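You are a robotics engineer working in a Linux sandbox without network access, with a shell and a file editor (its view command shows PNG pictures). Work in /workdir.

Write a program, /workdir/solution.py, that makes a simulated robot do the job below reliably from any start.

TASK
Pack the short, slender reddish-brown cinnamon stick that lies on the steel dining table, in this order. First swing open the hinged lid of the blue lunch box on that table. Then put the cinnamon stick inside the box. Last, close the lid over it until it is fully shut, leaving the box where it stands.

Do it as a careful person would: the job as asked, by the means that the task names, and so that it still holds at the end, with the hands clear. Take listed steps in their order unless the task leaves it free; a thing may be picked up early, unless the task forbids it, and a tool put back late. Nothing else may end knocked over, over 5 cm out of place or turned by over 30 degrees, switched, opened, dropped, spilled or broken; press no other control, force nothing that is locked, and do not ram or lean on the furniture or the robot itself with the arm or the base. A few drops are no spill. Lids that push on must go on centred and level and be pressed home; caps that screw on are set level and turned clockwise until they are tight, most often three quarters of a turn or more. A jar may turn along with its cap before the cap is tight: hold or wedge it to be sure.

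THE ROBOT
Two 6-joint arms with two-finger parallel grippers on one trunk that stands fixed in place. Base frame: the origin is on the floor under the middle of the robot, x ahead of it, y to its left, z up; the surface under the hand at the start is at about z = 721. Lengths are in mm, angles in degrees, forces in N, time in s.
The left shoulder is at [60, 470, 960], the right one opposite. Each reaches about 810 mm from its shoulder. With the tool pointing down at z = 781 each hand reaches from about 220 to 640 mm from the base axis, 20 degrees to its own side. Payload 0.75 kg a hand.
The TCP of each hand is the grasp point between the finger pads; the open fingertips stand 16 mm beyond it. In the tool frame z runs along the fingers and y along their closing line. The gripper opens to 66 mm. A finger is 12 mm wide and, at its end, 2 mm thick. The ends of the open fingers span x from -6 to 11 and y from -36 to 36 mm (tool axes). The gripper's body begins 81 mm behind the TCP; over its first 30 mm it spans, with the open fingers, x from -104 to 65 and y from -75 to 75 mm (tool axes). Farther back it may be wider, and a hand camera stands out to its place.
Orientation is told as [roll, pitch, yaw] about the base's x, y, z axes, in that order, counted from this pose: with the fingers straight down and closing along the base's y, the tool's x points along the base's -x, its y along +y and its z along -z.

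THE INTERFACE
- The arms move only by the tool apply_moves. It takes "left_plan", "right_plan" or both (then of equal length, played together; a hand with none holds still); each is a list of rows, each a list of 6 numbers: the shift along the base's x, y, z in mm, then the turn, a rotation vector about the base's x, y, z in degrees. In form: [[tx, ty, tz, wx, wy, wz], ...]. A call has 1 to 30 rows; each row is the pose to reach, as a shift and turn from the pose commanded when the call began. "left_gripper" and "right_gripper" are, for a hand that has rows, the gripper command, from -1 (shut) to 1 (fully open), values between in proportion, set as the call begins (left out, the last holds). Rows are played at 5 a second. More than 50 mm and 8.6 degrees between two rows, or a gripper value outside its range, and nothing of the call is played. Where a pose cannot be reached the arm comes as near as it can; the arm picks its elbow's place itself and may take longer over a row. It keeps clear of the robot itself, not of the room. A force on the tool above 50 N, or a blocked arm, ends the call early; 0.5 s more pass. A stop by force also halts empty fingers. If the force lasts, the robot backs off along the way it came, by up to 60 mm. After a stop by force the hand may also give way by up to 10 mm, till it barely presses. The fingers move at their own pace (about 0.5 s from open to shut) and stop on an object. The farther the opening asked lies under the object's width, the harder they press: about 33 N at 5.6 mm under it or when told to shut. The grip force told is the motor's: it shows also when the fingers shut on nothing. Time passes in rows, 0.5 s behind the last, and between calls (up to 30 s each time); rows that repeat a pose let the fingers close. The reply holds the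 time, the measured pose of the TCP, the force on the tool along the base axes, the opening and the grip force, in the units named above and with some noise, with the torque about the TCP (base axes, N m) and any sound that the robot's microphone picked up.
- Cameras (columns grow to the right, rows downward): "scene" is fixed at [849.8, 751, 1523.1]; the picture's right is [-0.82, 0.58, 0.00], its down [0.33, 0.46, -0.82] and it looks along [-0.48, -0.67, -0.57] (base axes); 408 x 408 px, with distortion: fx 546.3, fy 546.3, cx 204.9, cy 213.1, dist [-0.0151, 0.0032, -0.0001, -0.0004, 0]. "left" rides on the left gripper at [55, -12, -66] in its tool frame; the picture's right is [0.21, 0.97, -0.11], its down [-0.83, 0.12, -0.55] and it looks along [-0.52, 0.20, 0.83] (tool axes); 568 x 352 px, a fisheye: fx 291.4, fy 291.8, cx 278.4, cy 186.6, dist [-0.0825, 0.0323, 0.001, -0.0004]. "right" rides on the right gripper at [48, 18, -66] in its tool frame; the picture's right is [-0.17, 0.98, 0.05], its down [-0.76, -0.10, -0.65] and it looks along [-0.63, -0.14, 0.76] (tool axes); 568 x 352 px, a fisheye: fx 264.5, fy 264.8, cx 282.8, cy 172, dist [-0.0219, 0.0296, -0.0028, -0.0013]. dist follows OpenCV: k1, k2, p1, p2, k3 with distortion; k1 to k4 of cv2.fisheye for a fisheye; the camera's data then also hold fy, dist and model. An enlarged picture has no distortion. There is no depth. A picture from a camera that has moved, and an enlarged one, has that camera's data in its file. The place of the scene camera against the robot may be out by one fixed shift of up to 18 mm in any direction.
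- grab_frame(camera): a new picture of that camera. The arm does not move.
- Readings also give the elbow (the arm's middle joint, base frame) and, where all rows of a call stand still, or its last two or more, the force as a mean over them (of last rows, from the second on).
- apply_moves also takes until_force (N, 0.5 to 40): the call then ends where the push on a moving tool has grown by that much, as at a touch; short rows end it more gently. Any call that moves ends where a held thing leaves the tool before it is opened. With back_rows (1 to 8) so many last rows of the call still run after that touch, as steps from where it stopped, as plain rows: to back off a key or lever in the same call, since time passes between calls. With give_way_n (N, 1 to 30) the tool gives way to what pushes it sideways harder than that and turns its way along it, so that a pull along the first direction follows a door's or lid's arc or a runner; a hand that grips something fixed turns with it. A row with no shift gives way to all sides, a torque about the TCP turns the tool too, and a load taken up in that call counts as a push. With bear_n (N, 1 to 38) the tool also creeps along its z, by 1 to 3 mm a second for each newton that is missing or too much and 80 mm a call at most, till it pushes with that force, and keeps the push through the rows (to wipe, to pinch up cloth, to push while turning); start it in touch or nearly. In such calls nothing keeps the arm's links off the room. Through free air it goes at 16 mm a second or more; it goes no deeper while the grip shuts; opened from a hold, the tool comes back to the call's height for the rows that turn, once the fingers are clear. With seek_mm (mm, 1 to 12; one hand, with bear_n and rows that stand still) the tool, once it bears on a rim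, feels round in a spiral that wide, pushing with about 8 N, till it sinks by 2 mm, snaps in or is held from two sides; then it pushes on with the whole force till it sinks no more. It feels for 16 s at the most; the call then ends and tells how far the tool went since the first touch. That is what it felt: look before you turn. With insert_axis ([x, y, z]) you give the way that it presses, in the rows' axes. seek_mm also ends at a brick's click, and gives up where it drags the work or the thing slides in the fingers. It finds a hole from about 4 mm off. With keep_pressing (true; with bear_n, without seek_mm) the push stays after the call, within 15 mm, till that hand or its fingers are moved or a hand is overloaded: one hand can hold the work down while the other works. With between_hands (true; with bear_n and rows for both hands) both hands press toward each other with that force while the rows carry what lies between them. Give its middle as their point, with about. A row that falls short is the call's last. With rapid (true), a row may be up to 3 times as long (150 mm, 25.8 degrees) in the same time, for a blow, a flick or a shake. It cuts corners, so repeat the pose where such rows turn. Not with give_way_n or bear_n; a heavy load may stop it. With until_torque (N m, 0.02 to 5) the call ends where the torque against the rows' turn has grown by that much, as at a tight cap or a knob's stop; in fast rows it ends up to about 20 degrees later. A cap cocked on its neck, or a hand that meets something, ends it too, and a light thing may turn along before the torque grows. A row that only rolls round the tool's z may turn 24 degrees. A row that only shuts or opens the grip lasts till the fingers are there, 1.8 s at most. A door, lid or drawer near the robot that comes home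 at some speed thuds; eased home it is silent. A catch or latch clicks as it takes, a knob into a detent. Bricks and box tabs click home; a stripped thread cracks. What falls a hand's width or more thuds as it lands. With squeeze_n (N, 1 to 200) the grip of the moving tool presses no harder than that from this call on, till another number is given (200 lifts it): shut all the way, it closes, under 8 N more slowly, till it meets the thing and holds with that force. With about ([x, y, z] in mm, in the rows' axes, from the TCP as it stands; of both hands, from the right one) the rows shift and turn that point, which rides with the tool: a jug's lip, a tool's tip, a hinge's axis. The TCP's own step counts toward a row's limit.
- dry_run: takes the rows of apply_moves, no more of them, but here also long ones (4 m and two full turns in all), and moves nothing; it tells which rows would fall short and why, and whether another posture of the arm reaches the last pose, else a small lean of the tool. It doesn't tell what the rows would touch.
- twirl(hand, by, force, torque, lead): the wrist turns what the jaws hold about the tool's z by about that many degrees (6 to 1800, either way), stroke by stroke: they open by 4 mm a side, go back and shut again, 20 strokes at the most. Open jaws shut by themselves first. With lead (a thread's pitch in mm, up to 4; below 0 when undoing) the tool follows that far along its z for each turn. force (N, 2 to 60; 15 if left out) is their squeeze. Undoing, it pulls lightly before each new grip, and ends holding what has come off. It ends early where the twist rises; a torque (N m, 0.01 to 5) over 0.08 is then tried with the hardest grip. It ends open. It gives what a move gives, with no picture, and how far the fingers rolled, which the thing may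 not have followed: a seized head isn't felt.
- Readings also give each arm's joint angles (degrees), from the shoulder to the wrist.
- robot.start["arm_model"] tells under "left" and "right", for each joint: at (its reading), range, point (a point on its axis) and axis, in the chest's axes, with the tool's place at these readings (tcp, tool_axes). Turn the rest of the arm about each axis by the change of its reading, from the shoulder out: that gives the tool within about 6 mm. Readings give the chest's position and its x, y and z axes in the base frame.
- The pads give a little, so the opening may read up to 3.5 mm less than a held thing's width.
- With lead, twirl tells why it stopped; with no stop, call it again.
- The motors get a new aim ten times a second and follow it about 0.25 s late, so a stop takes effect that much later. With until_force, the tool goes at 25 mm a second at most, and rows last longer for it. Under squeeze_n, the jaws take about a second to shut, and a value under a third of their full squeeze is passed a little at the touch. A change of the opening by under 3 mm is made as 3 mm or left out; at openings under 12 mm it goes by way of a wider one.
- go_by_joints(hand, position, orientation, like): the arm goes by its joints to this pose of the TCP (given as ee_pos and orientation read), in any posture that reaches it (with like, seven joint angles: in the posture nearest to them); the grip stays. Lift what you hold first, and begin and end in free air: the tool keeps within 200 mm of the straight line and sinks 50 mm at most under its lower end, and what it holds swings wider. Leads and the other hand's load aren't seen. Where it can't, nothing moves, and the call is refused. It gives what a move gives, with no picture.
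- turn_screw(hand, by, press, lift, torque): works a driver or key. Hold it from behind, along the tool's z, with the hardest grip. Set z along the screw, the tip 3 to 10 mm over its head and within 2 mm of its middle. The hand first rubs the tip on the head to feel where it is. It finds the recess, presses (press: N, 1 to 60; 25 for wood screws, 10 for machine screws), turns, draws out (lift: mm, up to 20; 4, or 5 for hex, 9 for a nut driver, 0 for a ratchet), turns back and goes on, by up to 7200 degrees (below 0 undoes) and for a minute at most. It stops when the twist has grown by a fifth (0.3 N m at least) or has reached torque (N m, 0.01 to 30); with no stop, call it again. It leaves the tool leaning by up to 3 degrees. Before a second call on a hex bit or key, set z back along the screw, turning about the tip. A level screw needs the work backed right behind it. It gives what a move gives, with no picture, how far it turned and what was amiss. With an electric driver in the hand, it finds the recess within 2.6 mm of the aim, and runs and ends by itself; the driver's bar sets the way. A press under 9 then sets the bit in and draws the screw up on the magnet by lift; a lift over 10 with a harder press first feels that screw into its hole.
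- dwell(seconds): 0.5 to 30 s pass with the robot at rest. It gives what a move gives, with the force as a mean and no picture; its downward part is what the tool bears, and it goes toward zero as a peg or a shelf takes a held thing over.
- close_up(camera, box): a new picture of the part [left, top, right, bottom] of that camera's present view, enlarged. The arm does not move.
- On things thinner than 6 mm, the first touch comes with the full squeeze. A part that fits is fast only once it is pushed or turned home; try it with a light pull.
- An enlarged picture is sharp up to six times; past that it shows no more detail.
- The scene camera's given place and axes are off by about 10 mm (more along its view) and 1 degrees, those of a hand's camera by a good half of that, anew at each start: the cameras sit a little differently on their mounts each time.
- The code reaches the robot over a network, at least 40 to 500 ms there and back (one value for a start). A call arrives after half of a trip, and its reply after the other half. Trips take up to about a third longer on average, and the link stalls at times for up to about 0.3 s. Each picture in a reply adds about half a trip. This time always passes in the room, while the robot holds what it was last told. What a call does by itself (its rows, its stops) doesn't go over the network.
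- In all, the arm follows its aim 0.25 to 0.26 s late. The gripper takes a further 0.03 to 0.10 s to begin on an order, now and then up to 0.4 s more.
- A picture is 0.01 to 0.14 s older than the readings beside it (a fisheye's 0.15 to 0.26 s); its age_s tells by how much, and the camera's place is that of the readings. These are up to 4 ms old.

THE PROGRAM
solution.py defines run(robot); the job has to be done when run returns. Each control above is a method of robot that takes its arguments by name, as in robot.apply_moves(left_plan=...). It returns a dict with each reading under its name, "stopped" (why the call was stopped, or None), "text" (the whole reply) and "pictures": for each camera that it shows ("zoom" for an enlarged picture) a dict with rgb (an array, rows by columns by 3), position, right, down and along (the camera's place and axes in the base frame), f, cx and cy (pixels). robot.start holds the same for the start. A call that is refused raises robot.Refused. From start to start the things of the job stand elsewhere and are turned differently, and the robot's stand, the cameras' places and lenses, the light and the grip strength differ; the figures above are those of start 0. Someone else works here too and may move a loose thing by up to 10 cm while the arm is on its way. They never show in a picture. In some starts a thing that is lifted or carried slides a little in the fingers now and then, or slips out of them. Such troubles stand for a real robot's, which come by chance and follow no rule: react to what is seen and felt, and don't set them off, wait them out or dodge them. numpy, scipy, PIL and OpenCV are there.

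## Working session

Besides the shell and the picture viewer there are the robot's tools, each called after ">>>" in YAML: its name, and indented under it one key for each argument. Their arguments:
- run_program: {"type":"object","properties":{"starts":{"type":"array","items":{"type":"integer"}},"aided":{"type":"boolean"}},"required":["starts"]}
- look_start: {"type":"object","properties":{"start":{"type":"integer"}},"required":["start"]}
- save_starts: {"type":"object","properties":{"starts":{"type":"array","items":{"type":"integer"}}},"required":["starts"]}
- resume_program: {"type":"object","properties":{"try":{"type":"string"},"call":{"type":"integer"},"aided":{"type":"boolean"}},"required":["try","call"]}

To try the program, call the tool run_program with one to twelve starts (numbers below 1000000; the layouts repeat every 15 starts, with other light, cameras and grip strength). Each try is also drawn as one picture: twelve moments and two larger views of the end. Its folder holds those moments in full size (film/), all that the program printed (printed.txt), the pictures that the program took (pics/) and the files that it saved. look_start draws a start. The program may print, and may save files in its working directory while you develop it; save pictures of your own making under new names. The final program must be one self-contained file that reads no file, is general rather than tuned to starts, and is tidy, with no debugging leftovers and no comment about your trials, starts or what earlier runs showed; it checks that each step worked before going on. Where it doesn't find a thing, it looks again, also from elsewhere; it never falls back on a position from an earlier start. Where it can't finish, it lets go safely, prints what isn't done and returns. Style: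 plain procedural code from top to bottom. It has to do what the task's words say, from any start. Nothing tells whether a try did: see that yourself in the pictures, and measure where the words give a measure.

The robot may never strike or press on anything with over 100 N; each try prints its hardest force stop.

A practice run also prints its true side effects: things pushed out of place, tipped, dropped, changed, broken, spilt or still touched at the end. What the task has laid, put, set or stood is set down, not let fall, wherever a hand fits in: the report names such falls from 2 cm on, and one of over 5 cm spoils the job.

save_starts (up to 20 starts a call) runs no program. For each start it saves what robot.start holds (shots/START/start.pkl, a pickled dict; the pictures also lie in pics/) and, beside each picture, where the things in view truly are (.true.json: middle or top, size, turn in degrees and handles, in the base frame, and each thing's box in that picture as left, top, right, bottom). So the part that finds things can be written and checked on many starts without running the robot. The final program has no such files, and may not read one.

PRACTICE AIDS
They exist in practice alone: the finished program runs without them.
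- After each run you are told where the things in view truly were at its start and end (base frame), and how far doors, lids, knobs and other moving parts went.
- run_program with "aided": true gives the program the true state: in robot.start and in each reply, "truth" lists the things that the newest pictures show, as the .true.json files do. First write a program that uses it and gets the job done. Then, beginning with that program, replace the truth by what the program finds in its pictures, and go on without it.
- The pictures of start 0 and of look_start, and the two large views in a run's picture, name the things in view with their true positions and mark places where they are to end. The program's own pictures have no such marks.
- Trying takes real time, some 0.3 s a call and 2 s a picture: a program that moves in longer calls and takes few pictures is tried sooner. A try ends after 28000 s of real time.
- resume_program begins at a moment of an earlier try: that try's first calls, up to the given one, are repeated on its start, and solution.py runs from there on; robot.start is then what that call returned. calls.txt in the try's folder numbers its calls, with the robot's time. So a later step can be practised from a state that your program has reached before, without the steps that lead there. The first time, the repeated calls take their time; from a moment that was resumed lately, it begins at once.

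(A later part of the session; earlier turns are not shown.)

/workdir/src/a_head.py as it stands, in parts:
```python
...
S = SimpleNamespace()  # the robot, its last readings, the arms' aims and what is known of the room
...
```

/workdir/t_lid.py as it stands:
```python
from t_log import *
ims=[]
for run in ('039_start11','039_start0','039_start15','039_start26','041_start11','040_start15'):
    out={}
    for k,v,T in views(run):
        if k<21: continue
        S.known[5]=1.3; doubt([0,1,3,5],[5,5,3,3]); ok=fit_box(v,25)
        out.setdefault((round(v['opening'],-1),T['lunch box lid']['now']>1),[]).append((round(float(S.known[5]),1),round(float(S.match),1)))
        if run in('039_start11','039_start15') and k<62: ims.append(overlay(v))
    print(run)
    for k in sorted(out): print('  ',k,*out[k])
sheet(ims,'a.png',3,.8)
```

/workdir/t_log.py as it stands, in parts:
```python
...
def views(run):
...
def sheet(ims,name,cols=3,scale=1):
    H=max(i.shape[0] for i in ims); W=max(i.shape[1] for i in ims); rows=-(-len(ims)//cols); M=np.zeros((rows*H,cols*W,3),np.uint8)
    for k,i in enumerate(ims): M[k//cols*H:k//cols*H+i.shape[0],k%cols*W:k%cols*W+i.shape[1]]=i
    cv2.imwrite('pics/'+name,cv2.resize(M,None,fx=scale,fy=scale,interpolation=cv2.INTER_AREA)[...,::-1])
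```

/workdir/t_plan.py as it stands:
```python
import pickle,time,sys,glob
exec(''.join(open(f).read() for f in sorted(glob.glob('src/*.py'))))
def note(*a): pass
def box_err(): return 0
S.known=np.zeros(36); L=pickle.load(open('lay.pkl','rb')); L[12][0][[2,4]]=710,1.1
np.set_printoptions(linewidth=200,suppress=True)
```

View /workdir/pics/a.png

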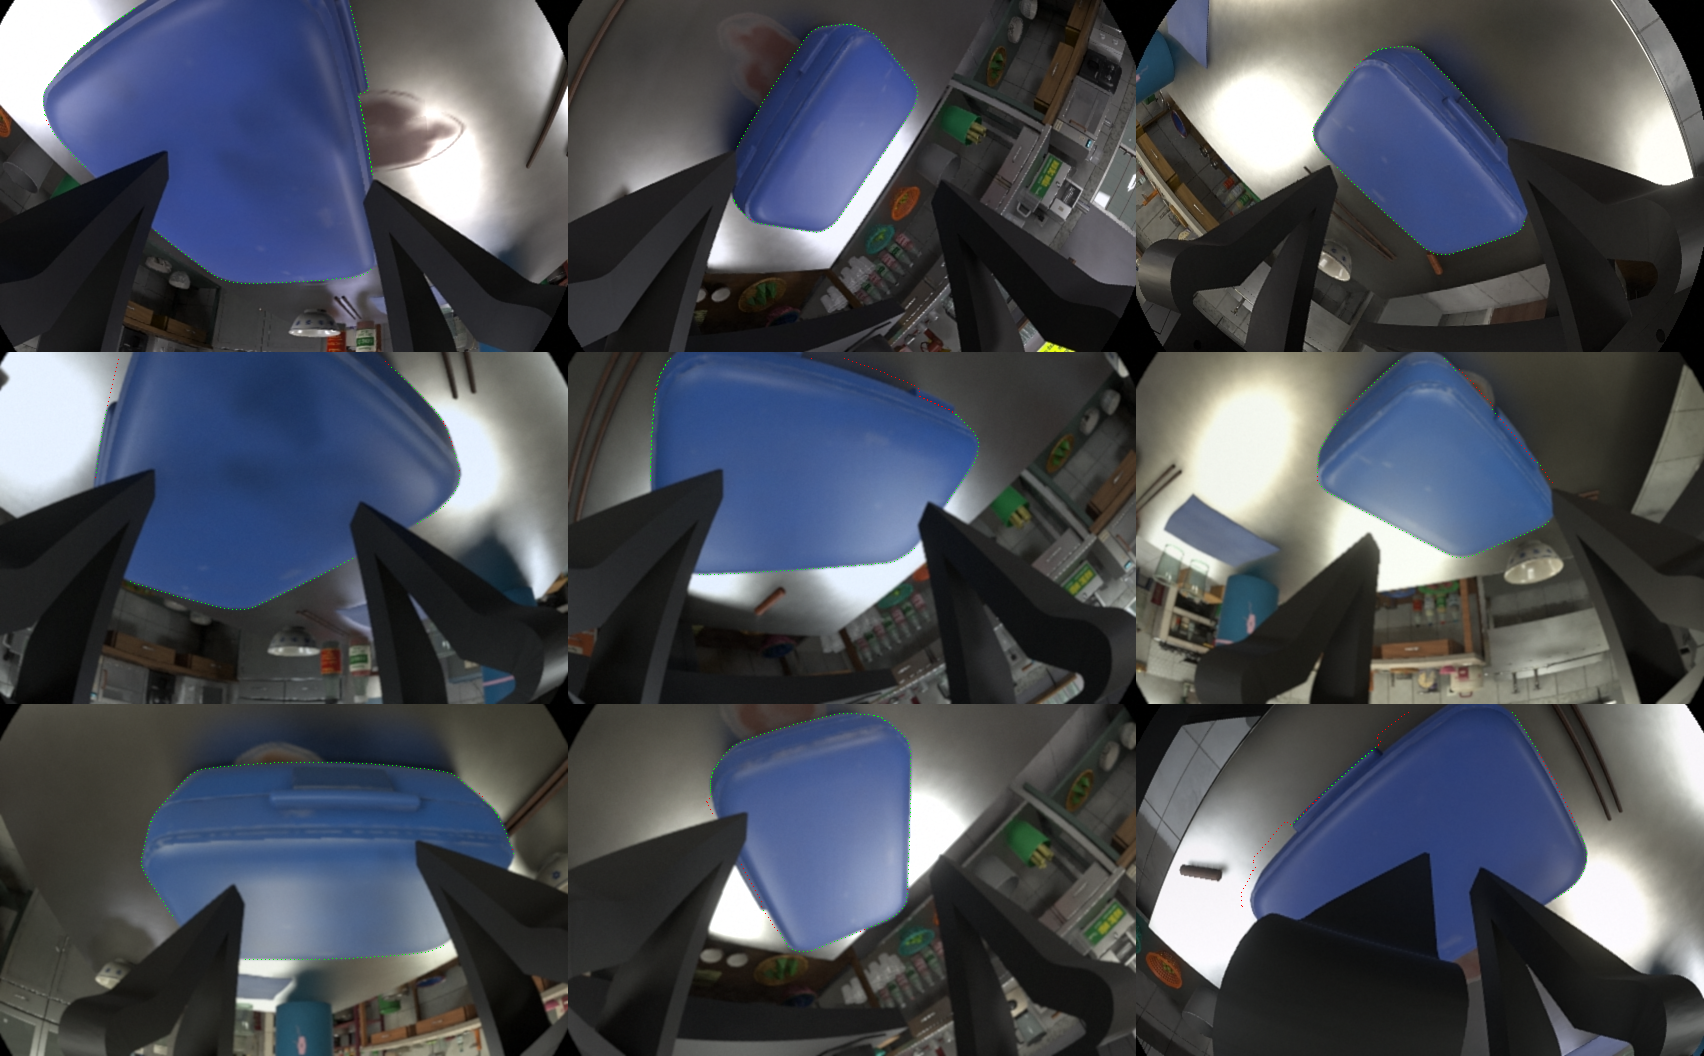

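```bash
cd /workdir && sed -i 's/if k<21: continue/if len(S.seat)<2: continue/; s/3,.8)/3,.7)/' t_lid.py && python3 t_lid.py
```

```text
039_start11
   (0.0, False) (0.3, 1.0) (0.6, 1.0) (0.5, 1.0) (1.9, 0.8) (0.4, 1.0)
   (20.0, False) (0.7, 0.7)
   (30.0, False) (1.0, 0.7) (0.7, 0.7) (0.8, 0.7) (0.5, 0.6)
   (70.0, False) (0.4, 1.0)
   (70.0, True) (2.9, 1.0) (2.9, 1.0) (2.9, 1.0)
039_start0
   (0.0, False) (0.4, 1.0) (0.3, 1.0) (0.2, 0.9) (0.4, 0.8) (0.2, 0.9) (-0.8, 0.7)
   (20.0, False) (-0.2, 0.9)
   (30.0, False) (0.3, 0.8) (0.1, 0.8) (0.0, 0.8) (-0.3, 0.8) (-1.7, 1.0)
   (70.0, True) (2.0, 1.0) (2.0, 1.0) (2.0, 1.0) (2.0, 1.0) (2.0, 1.0) (2.7, 1.0)
039_start15
   (0.0, False) (1.1, 0.9) (0.6, 1.0) (1.1, 1.0) (0.6, 1.0) (0.6, 0.9) (0.4, 1.0)
   (20.0, False) (0.4, 0.7)
   (30.0, False) (0.1, 0.8) (0.0, 0.8) (-0.0, 0.8) (-0.6, 0.8) (-2.1, 1.0)
   (70.0, False) (-0.4, 0.9)
   (70.0, True) (2.5, 0.9) (2.1, 1.0) (2.0, 0.9) (2.4, 1.0) (2.6, 1.0)
039_start26
   (0.0, False) (0.1, 1.0) (0.6, 1.0) (0.5, 1.0) (0.5, 1.0) (1.8, 0.7) (0.4, 1.0)
   (20.0, False) (0.2, 0.6)
   (30.0, False) (0.2, 0.7) (0.6, 0.7) (0.4, 0.7) (0.9, 0.6) (-1.8, 1.0)
   (70.0, True) (2.9, 1.0) (2.9, 1.0) (3.0, 1.0) (3.1, 1.0) (2.8, 1.0) (2.8, 1.0)
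041_start11
   (0.0, False) (0.6, 0.9) (0.6, 0.9) (0.6, 1.0) (-0.4, 1.0) (0.4, 1.0) (0.5, 1.0) (0.1, 0.9)
   (20.0, False) (0.4, 0.8)
   (30.0, False) (0.9, 0.8) (0.5, 0.8) (0.5, 0.8) (-0.8, 0.9) (1.1, 0.8) (0.1, 0.9)
   (70.0, False) (-0.0, 1.0) (-0.1, 1.0)
   (70.0, True) (2.8, 1.0) (2.5, 1.0) (2.0, 1.0) (2.8, 1.0)
040_start15
   (30.0, False) (-1.5, 0.8) (1.2, 0.9) (-0.1, 0.9) (-0.3, 1.0)
   (70.0, False) (0.0, 1.0) (0.1, 1.0) (0.2, 1.0) (0.1, 1.0)
```

View /workdir/pics/a.png

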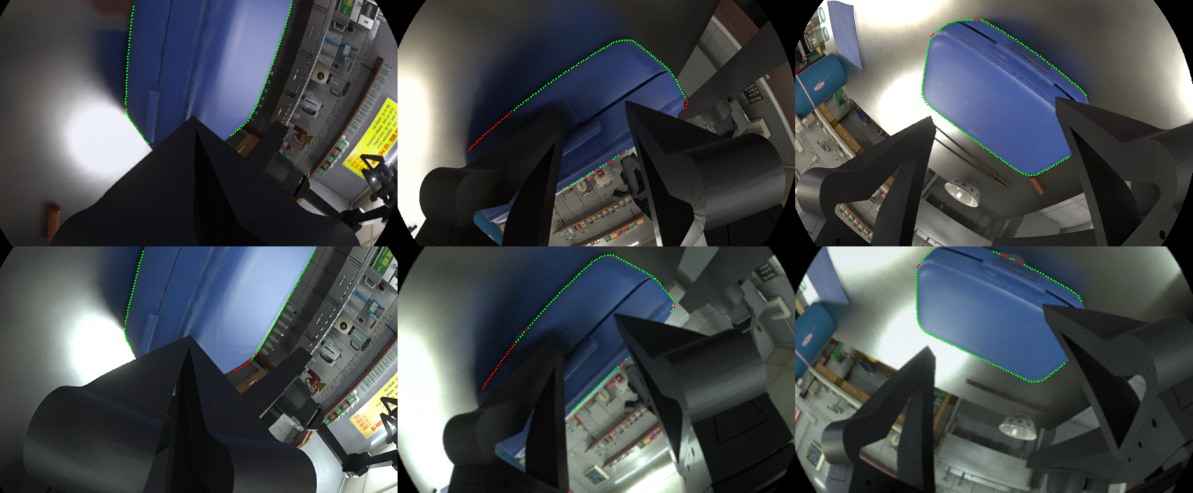

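```bash
cd /workdir && cat > t_v.py <<'EOF'
from t_log import *
ims=[]
for k in (1,2,3,4,5,6):
    vs=[v['rgb'] for _,v,T in views(f'037_start{k}') if len(S.seat)==2]
    ims+=[cv2.resize(vs[1],(568,352),interpolation=cv2.INTER_AREA)]+vs[2:5]
sheet(ims,'a.png',4,.75)
EOF
python3 t_v.py
```

```text
(no output)
```

View /workdir/pics/a.png

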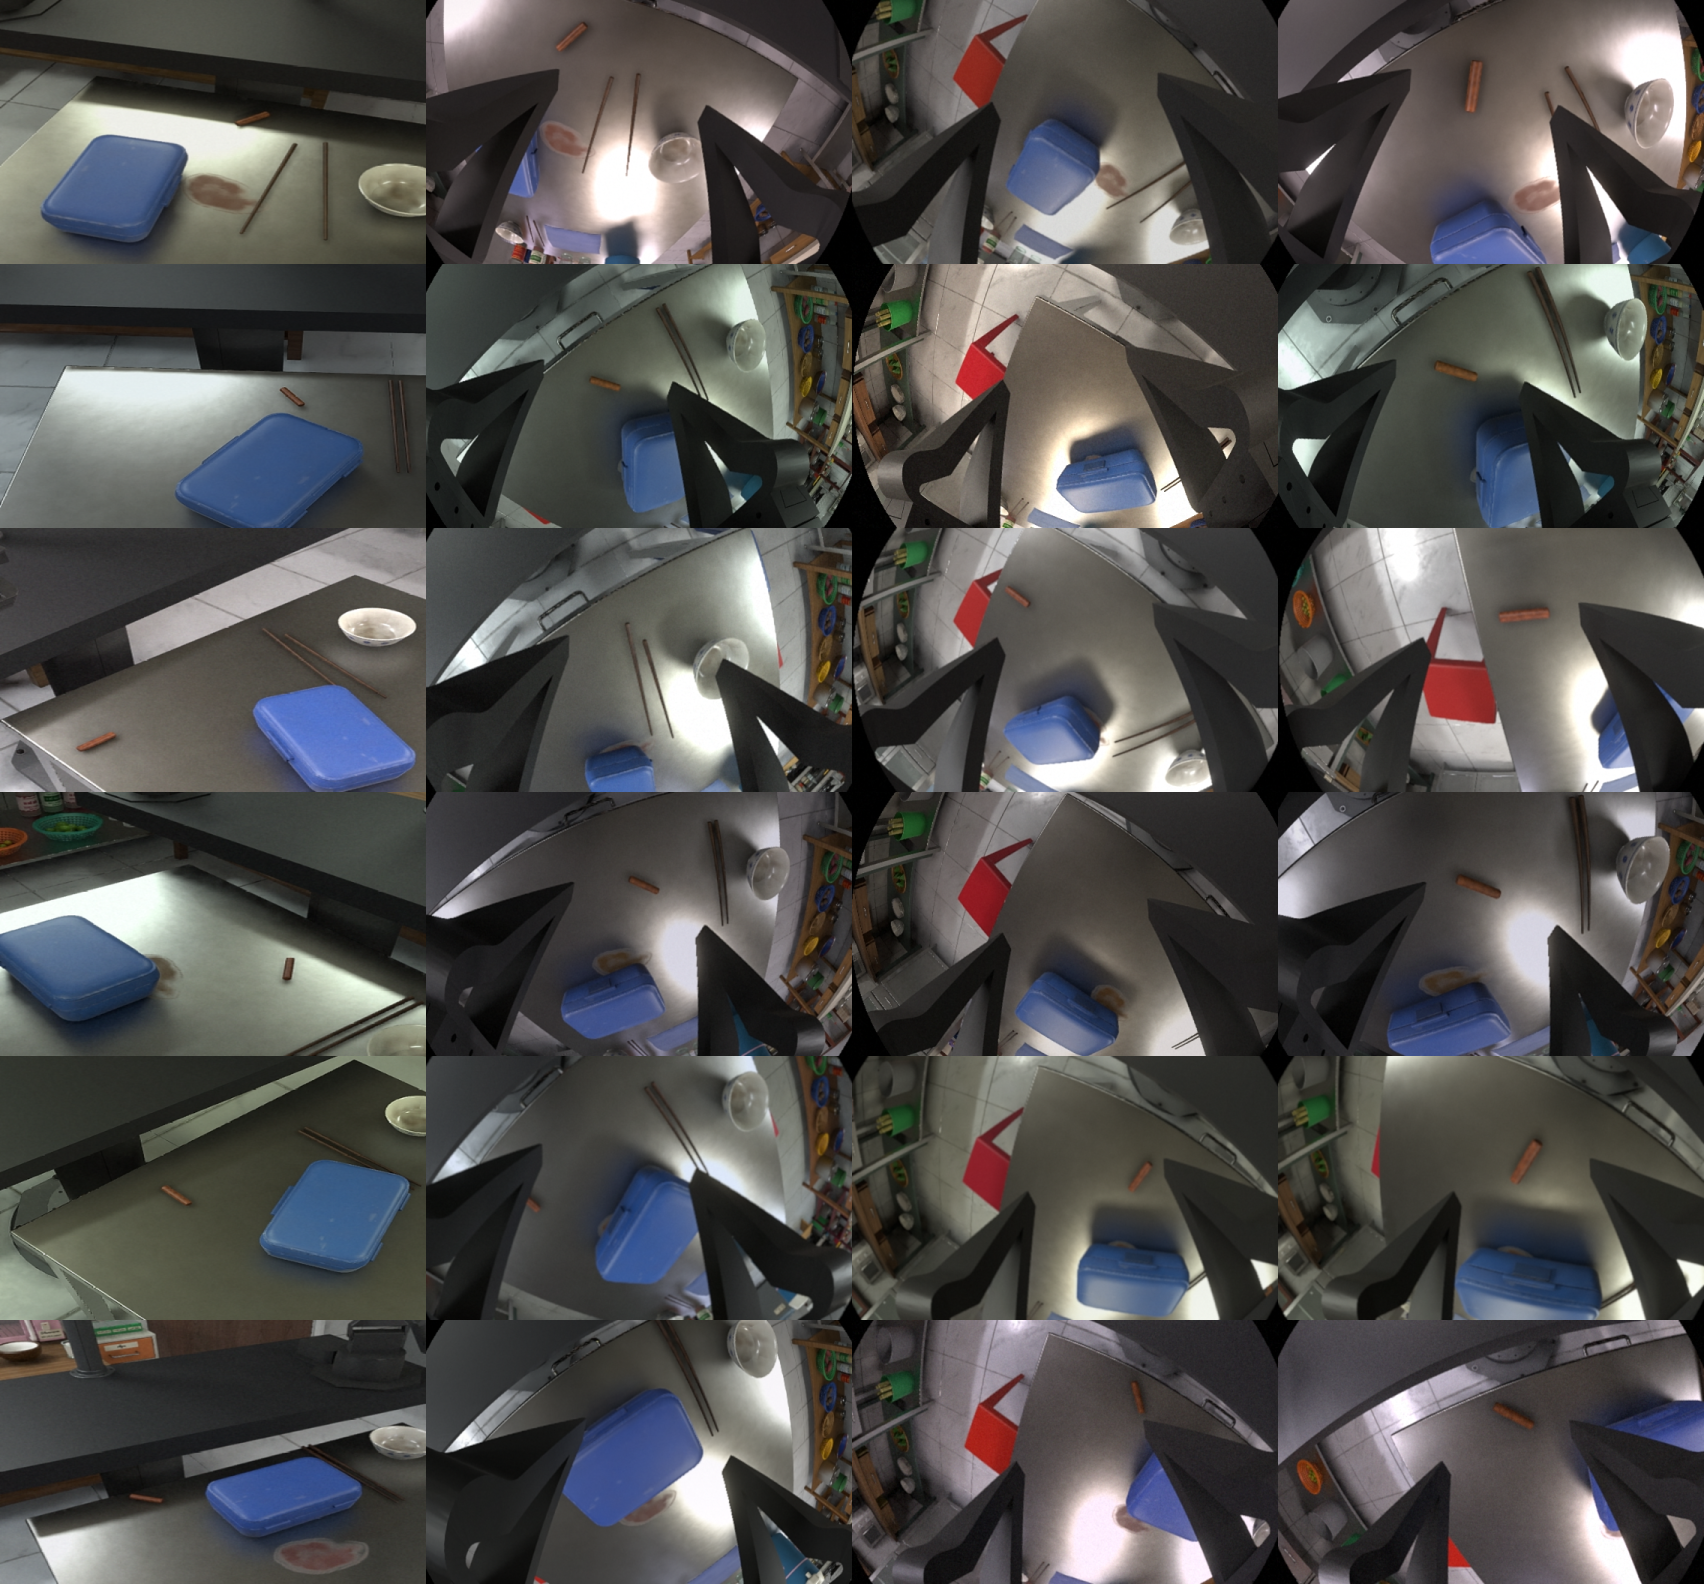

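```bash
cd /workdir && ls && cat build.sh && cat src/a_head.py
```

```text
B.npy
G.npy
O.pkl
afit.py
bfit.py
build.sh
data.py
dev.py
e1.py
e10.py
e11.py
e12.py
e13.py
e14.py
e15.py
e16.py
e17.py
e18.py
e19.py
e2.py
e20.py
e21.py
e22.py
e23.py
e3.py
e4.py
e5.py
e6.py
e7.py
e8.py
e9.py
e_task_rearwall.py
fd.pkl
ffit.py
ffit2.py
ims.pkl
kfit.py
kin.py
lay.pkl
lay.py
lib0.py
lib1.py
lib2.py
mont.py
pics
runs
shots
solution.py
src
start0
t1.py
t2.py
t_lid.py
t_log.py
t_n.py
t_plan.py
t_plan2.py
t_see.py
t_see2.py
t_v.py
vis.py
x1.py
x2.py
x3.py
x4.py
x5.py
#!/bin/bash
# usage: build.sh [experiment.py] | build.sh final
cd /workdir
if [ "$1" = final ]; then cat src/*.py | grep -v '#D$' > solution.py; else cat src/*.py $1 dev.py > solution.py; fi
python3 -c "exec(open('solution.py').read())"
"""Open the lunch box, lay the cinnamon stick in it and press the lid shut.

The box is light and its catch is stiff. So one hand backs the box up from behind while the
other sets one fingertip on the body's rim, the other under the lid's lip, and twists. It props
the lid up, and the first hand swings it with its open fingers as a fork.
Lengths are in mm, angles in degrees, forces in N.
"""
from itertools import groupby, product
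from types import SimpleNamespace

import cv2
import numpy as np
from scipy.optimize import least_squares
from scipy.spatial import ConvexHull
from scipy.spatial.distance import cdist
from scipy.spatial.transform import Rotation

X, Y, Z = np.eye(3)
SIDE = {"left": 1, "right": -1}
OTHER = {"left": "right", "right": "left"}
S = SimpleNamespace()  # the robot, its last readings, the arms' aims and what is known of the room


class Setback(Exception):
    """A step did not work."""


# ---------------------------------------------------------------- geometry

def unit(v):
    return v / (np.linalg.norm(v, axis=-1, keepdims=True) + 1e-12)


def rot(axis, degrees=1.0):
    return cv2.Rodrigues(np.radians(degrees) * np.asarray(axis, float))[0]


def turn_between(first, second):
    return Rotation.from_matrix(second @ first.T).as_rotvec(degrees=True)


def heading(v):
    return np.degrees(np.arctan2(v[1], v[0]))


def pointing(azimuth, dip, roll=0.0):
    """Tool axes for fingers that point along an azimuth and dip below level."""
    return rot(Z, azimuth) @ rot(Y, 90 + dip) @ rot(Z, roll)


def corners(xs, ys, zs):
    return np.array(list(product(xs, ys, zs)), float)


def ring(half_length, half_width, radius, z):
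    t = np.linspace(0, np.pi / 2, 7)
    arc = np.c_[half_length + radius * (np.cos(t) - 1), half_width + radius * (np.sin(t) - 1), 0 * t + z]
    return np.concatenate([arc * [a, b, 1] for a in (1, -1) for b in (1, -1)])


def bar(xs, y, z, radius):
    return np.array([[x, y + radius * np.cos(t), z + radius * np.sin(t)]
                     for x in xs for t in np.arange(10) * np.pi / 5])


def finger(side, opening):
    """Corners of one finger in the tool frame; the first four are its tip."""
    shape = np.array([[-1.25, -1.5, 16], [8.05, -1.5, 16], [-1.25, .95, 16], [8.05, .95, 16],
                      [-11.8, 1.25, -14], [18, 1.25, -14], [-8, 13.9, -14], [13.95, 13.9, -14],
                      [-26, 5, -55], [30, 5, -50], [-20, 28, -45], [23, 28, -42],
                      [-26, 5, -80], [26, 5, -80], [26, 28, -80], [-26, 28, -80]])
    return (shape + Y * opening / 2) * [1, side, 1]


# The lunch box's proportions as convex parts, for a length of 200. Its front faces -y.
BODY = np.r_[ring(90.2, 58, 18.7, 0), ring(94.5, 60.3, 23, 3.2), ring(100, 65.8, 25.1, 40.1),
             ring(100, 65.8, 25.1, 42.5)]
LID = np.r_[ring(100, 65.8, 25.1, 41), ring(100, 65.8, 25.1, 43.9), ring(97.2, 63, 22.3, 64.3),
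            ring(94.1, 59.9, 19.2, 67.4), ring(74.5, 40.3, 8, 68.5)]
LIP = np.r_[bar((-31.7, 31.7), -67.4, 47.4, 4.1), bar((-31.7, 31.7), -64, 47.4, 4.1)]
FLAP = np.r_[corners((-22.8, 22.8), (-63.2, -65.7), [22]), corners((-22.8, 22.8), (-65.8, -68.3), [41])]
KNUCKLE = bar((37.3, 74.2), 66.7, 40.3, 3.8)
HINGE = np.array([0, 67.5, 42.6])
BODY_FACES, LID_FACES = (np.unique(ConvexHull(p).equations.round(3), axis=0) for p in (BODY, LID))
LID_OPEN = 105.0

# One estimate holds the box (x, y, table height, yaw, scale, lid angle), the scene camera's
# error, and each arm's joint errors: a lasting part, and one that changes with the posture.
BOX, SCENE = np.arange(6), np.arange(6, 12)
LASTING = {"left": np.arange(12, 18), "right": np.arange(18, 24)}
PASSING = {"left": np.arange(24, 30), "right": np.arange(30, 36)}
BOX_SPREAD = [40, 40, 8, 10, .08, .5]
SCENE_SPREAD = [9, 9, 9, .7, .7, .7]
LASTING_SPREAD = [1.2, 1.2, 1.5, 3, 2, 3]
PASSING_SPREAD = [.15, .2, .25, .5, .5, .5]


def swung(points, lid):
    return (points - HINGE) @ rot(X, -lid).T + HINGE


def from_box(points, box):
    return box[4] * np.asarray(points, float) @ rot(Z, box[3]).T + box[:3]


def box_parts(box):
    parts = BODY, swung(LID, box[5]), swung(LIP, box[5]), KNUCKLE, KNUCKLE * [-1, 1, 1]
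    return [from_box(part, box) for part in parts]


def box_gap(points, box):
    """How far points of the base frame lie outside the box and its lid."""
    local = (points - box[:3]) @ rot(Z, box[3]) / box[4]
    body = (local @ BODY_FACES[:, :3].T + BODY_FACES[:, 3]).max(1)
    lid = (swung(local, -box[5]) @ LID_FACES[:, :3].T + LID_FACES[:, 3]).max(1)
    return np.minimum(body, lid) * box[4]


# ---------------------------------------------------------------- arms

UPPER_ARM, FOREARM, HAND, BEND = 305.9, 299.8, 199.85, 11.24


def shoulder(hand):
    return np.array([60, 470 * SIDE[hand], 960.0])


def links(hand, q):
    """Elbow, wrist and tool axes for six joint angles."""
    side = SIDE[hand]
    waist = rot(Z, -side * q[0])
    elbow = shoulder(hand) + waist @ rot(Y, q[1] + BEND) @ Z * UPPER_ARM
    fore = waist @ rot(Y, q[1] + q[2])
    axes = fore @ rot(Z, -side * q[3]) @ rot(Y, q[4]) @ rot(Z, -side * q[5])
    return elbow, elbow + fore @ Z * FOREARM, axes


def forward(hand, q):
    _, wrist, axes = links(hand, q)
    return wrist + axes @ Z * HAND, axes


def inverse(hand, position, axes, bend=1):
    """Joint angles for a pose, with the wrist bent one way (1) or the other (-1). None where it is too far."""
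    side = SIDE[hand]
    wrist = position - axes @ Z * HAND - shoulder(hand)
    far = np.linalg.norm(wrist)
    if not 100 < far < UPPER_ARM + FOREARM:
        return None
    lift = np.arccos((UPPER_ARM ** 2 + far ** 2 - FOREARM ** 2) / (2 * UPPER_ARM * far))
    fold = np.arccos((UPPER_ARM ** 2 + FOREARM ** 2 - far ** 2) / (2 * UPPER_ARM * FOREARM))
    q1 = np.degrees(np.arccos(wrist[2] / far) - lift) - BEND
    q2 = 180 - np.degrees(fold) + BEND
    m = (rot(Z, heading(wrist)) @ rot(Y, q1 + q2)).T @ axes
    return np.array([-side * heading(wrist), q1, q2, -side * heading(bend * m[:, 2]),
                     bend * np.degrees(np.arccos(np.clip(m[2, 2], -1, 1))), -side * heading(bend * m[2] * [-1, 1, 1])])


def read_pose(hand):
    turn = Rotation.from_euler("xyz", S.last[hand + "_orientation"], degrees=True).as_matrix()
    return np.array(S.last[hand + "_ee_pos"], float), turn @ np.diag([-1.0, 1, -1])


def read_joints(hand):
    told = np.delete(S.last[hand + "_joint angles"], 2)
    finer = inverse(hand, *read_pose(hand), np.sign(told[4]))
    return finer if finer is not None and np.abs(finer - told).max() < 2 else told


def joint_error(hand):
    return S.known[LASTING[hand]] + S.known[PASSING[hand]]


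def joints(hand):
    return read_joints(hand) + joint_error(hand)


def pose(hand):
    return forward(hand, joints(hand))
```

```bash
cd /workdir && cat src/b_move.py
```

```text
# ---------------------------------------------------------------- planning

LOWEST, HIGHEST = np.array([-170, -95, 22, -168, -100, -170]), np.array([170, 68, 165, 168, 122, 170])
PALM = np.r_[corners((-30, 30), (-75, -38, 0, 38, 75), (-81, -111)), corners((-104, -65), (-25, 25), (-81, -120)),
             corners((40, 65), (-28, 28), (-50, -80))]


def arm_balls(hand, q, opening):
    """Middles and radii of balls that cover an arm. The first 16 are the fingers' ends."""
    elbow, wrist, axes = links(hand, q)
    fingers = np.stack([finger(1, opening), finger(-1, opening)], 1).reshape(-1, 3)
    tool = np.r_[fingers, PALM, [[0, 0, -135], [0, 0, -165]]]
    along = np.linspace(0, 1, 8)[:, None]
    middles = np.r_[(tool + Z * HAND) @ axes.T + wrist, wrist + (elbow - wrist) * along]
    return middles, np.r_[np.zeros(len(tool) - 2), np.full(10, 38)]


def gap_between(first, second):
    return (cdist(first[0], second[0]) - first[1][:, None] - second[1]).min() - 25


def clearance(hand, q, opening, box, beside=None, working=False):
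    """The least gap from an arm to the box, the table, low things on it, the trunk and the balls beside it.

    The fingers' ends of a working hand do not count."""
    balls = arm_balls(hand, q, opening)
    middles, radii = (part[16 * working:] for part in balls)
    aside = np.linalg.norm(middles[:, :2] - box[:2], axis=1) - 220
    gaps = [box_gap(middles, box), middles[:, 2] - box[2], np.maximum(middles[:, 0] - 180, middles[:, 2] - 835)]
    if S.stick is not None:
        aside = np.minimum(aside, np.linalg.norm(middles[:, :2] - S.stick.mean(0)[:2], axis=1) - 90)
        gaps.append(cdist(middles, np.linspace(*S.stick, 5)).min(1) - 12)
    gaps.append(np.maximum(middles[:, 2] - box[2] - 56, -aside))
    gap = (np.min(gaps, 0) - radii).min()
    return gap if beside is None else min(gap, gap_between(balls, beside))


def leeway(hand, q):
    """By how many degrees the joints stay within their ranges, and the wrist away from straight."""
    told = q - joint_error(hand)
    return min((told - LOWEST).min(), (HIGHEST - told).min(), abs(told[4]) - 10)


def solve(hand, poses, bend, margin=0.0):
    """Joint angles along a run of poses, or None where the arm cannot follow it."""
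    path = []
    for position, axes in poses:
        q = inverse(hand, position, axes, bend)
        if q is None or leeway(hand, q) < margin or path and np.abs(q - path[-1]).max() > 70:
            return None
        path.append(q)
    return path


def workable(hand, poses, opening, box, beside=None, room=0.0):
    """Joint angles for a run of working poses and their least leeway, with the better bend; or None."""
    paths = [path for path in (solve(hand, poses, bend) for bend in (1, -1)) if path]
    if paths and all(clearance(hand, q, opening, box, beside, True) > room for q in paths[0]):
        return max(((path, min(leeway(hand, q) for q in path)) for path in paths), key=lambda found: found[1])
    return None


def balls_now(hand):
    return arm_balls(hand, joints(hand), S.last[hand + "_opening"])


def stepped(hand, stations, step=28):
    """Joint angles through the stations, close enough together to be rows."""
    path = []
    for a, b in zip(stations, stations[1:]):
        poses = [forward(hand, q) for q in np.linspace(a, b, 7)]
        count = 6 * max(max(np.linalg.norm(p - o) / step, np.linalg.norm(turn_between(r, s)) / 5)
                        for (p, r), (o, s) in zip(poses, poses[1:]))
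        path += list(np.linspace(a, b, int(max(count, np.abs(b - a).max() / 7)) + 2)[1:])
    return path


def route(hand, goal, opening):
    """A free way by the joints: straight if that is clear, else over two raised stations."""
    start, beside, dice = joints(hand), balls_now(OTHER[hand]), np.random.default_rng(0)
    ends = [(q, clearance(hand, q, opening, S.known[BOX], beside)) for q in (start, goal)]

    def free(q):
        need = min(25, *(gap - 2 + .5 * np.abs(q - end).max() for end, gap in ends))
        return clearance(hand, q, opening, S.known[BOX], beside) > need

    for attempt in range(1500):
        detours = [q - np.eye(6)[1] * dice.uniform(0, 15 + attempt / 30) + dice.normal(0, 1 + attempt / 50, 6)
                   for q in (start, goal) if attempt]
        if all(leeway(hand, q) > 0 and free(q) for q in detours):
            path = stepped(hand, [start, *detours, goal])
            if all(map(free, path)):
                return path
    raise Setback("no free way for the %s arm" % hand)


# ---------------------------------------------------------------- moving

PLAY = np.array([.18, 1, .42, .3, .25, .1])  # how far each joint trails its aim
STIFFNESS = np.array([2.6, 4, 4, 1.3, 1.5, .3])  # N m for each degree
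TIP = np.array([3.4, 0, 16])


def strain(hand, q, force, at=TIP):
    """How far the joints must be aimed past q for a point of the tool to push with a force."""
    points = [position + axes @ at for position, axes in (forward(hand, q + d) for d in np.eye(7, 6) * .01)]
    return (points[:6] - points[6]) @ force / np.radians(10) / STIFFNESS


def come_to_rest(hand, lead):
    """Take the joints as they stand for the aim that has been reached. This also takes up the arm's sag."""
    S.aim[hand], S.lead[hand], S.sent[hand] = read_joints(hand), lead, read_joints(hand) + lead


def play(paths, strains=None, opening=None, **options):
    """Play joint paths, one for each hand named. Tells whether they ran to their end."""
    for first in range(0, max(map(len, paths.values())), 30):
        before = {hand: read_joints(hand) for hand in paths}
        for hand, path in paths.items():
            origin, axes = forward(hand, S.sent[hand])
            rows = options[hand + "_plan"] = []
            for k, q in list(enumerate(path - joint_error(hand)))[first:first + 30]:
                S.lead[hand] = (S.lead[hand] + (10 * (q - S.aim[hand])).clip(-PLAY, PLAY)).clip(-PLAY, PLAY)
                S.aim[hand], S.sent[hand] = q, q + S.lead[hand] + (strains[hand][k] if strains else 0)
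                position, turned = forward(hand, S.sent[hand])
                rows.append(np.r_[position - origin, turn_between(axes, turned)].tolist())
            if opening is not None:
                options[hand + "_gripper"] = opening / 33 - 1
        S.last = S.robot.apply_moves(**options)
        if S.last["stopped"]:
            for hand in paths:
                come_to_rest(hand, np.zeros(6))
            return False
        for hand in () if strains else paths:
            now = read_joints(hand)
            come_to_rest(hand, np.where(np.abs(now - before[hand]) > .15, np.sign(S.lead[hand]) * PLAY,
                                        np.clip(S.sent[hand] - now, -PLAY, PLAY)))
    return True


def follow(hand, path, opening=None):
    if not play({hand: path + path[-1:]}, opening=opening):
        raise Setback("the %s arm was stopped: %s" % (hand, S.last["stopped"]))


def travel(hand, goal, opening=None):
    """Go to a posture through free air. Rows cannot steer the wrist through straight; its joints can."""
    error = joint_error(hand)
    path = [joints(hand)] + route(hand, goal, S.last[hand + "_opening"] if opening is None else opening)
    for k, (bent, leg) in enumerate(groupby(path, lambda q: np.sign(int((q - error)[4] / 9)))):
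        leg = list(leg)
        if bent and k:
            position, axes = forward(hand, leg[0] - error)
            angles = Rotation.from_matrix(axes * [-1, 1, -1]).as_euler("xyz", degrees=True)
            S.last = S.robot.go_by_joints(hand=hand, position=position.tolist(), orientation=angles.tolist(),
                                          like=np.insert(leg[0] - error, 2, 0).tolist())
            come_to_rest(hand, S.lead[hand])
        if bent:
            follow(hand, leg, opening)


def line(start, end, step):
    turn = turn_between(start[1], end[1])
    count = int(max(np.linalg.norm(end[0] - start[0]) / step, np.linalg.norm(turn) / 4)) + 2
    return [(start[0] + (end[0] - start[0]) * f, rot(turn * f) @ start[1]) for f in np.arange(1, count + 1) / count]


def reach(hand, poses):
    path = solve(hand, poses, np.sign(read_joints(hand)[4]), -6)
    if path is None:
        raise Setback("the %s arm cannot reach that far" % hand)
    return path


def glide(hand, position, axes, step=8, opening=None):
    """Move the tool along a straight line."""
    follow(hand, reach(hand, line(pose(hand), (position, axes), step)), opening)


def settle(hand, position, axes):
    """Glide to a pose in free air, and make up for what the soft joints leave over."""
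    for _ in range(3):
        glide(hand, position, axes)
        if np.linalg.norm(pose(hand)[0] - position) < 2 and np.linalg.norm(turn_between(pose(hand)[1], axes)) < 1.5:
            break


def park(hand):
    goal = inverse(hand, np.array([330, 340 * SIDE[hand], 1060]), pointing(0, 90))
    if np.abs(goal - joints(hand)).max() > 10:
        travel(hand, goal)
```

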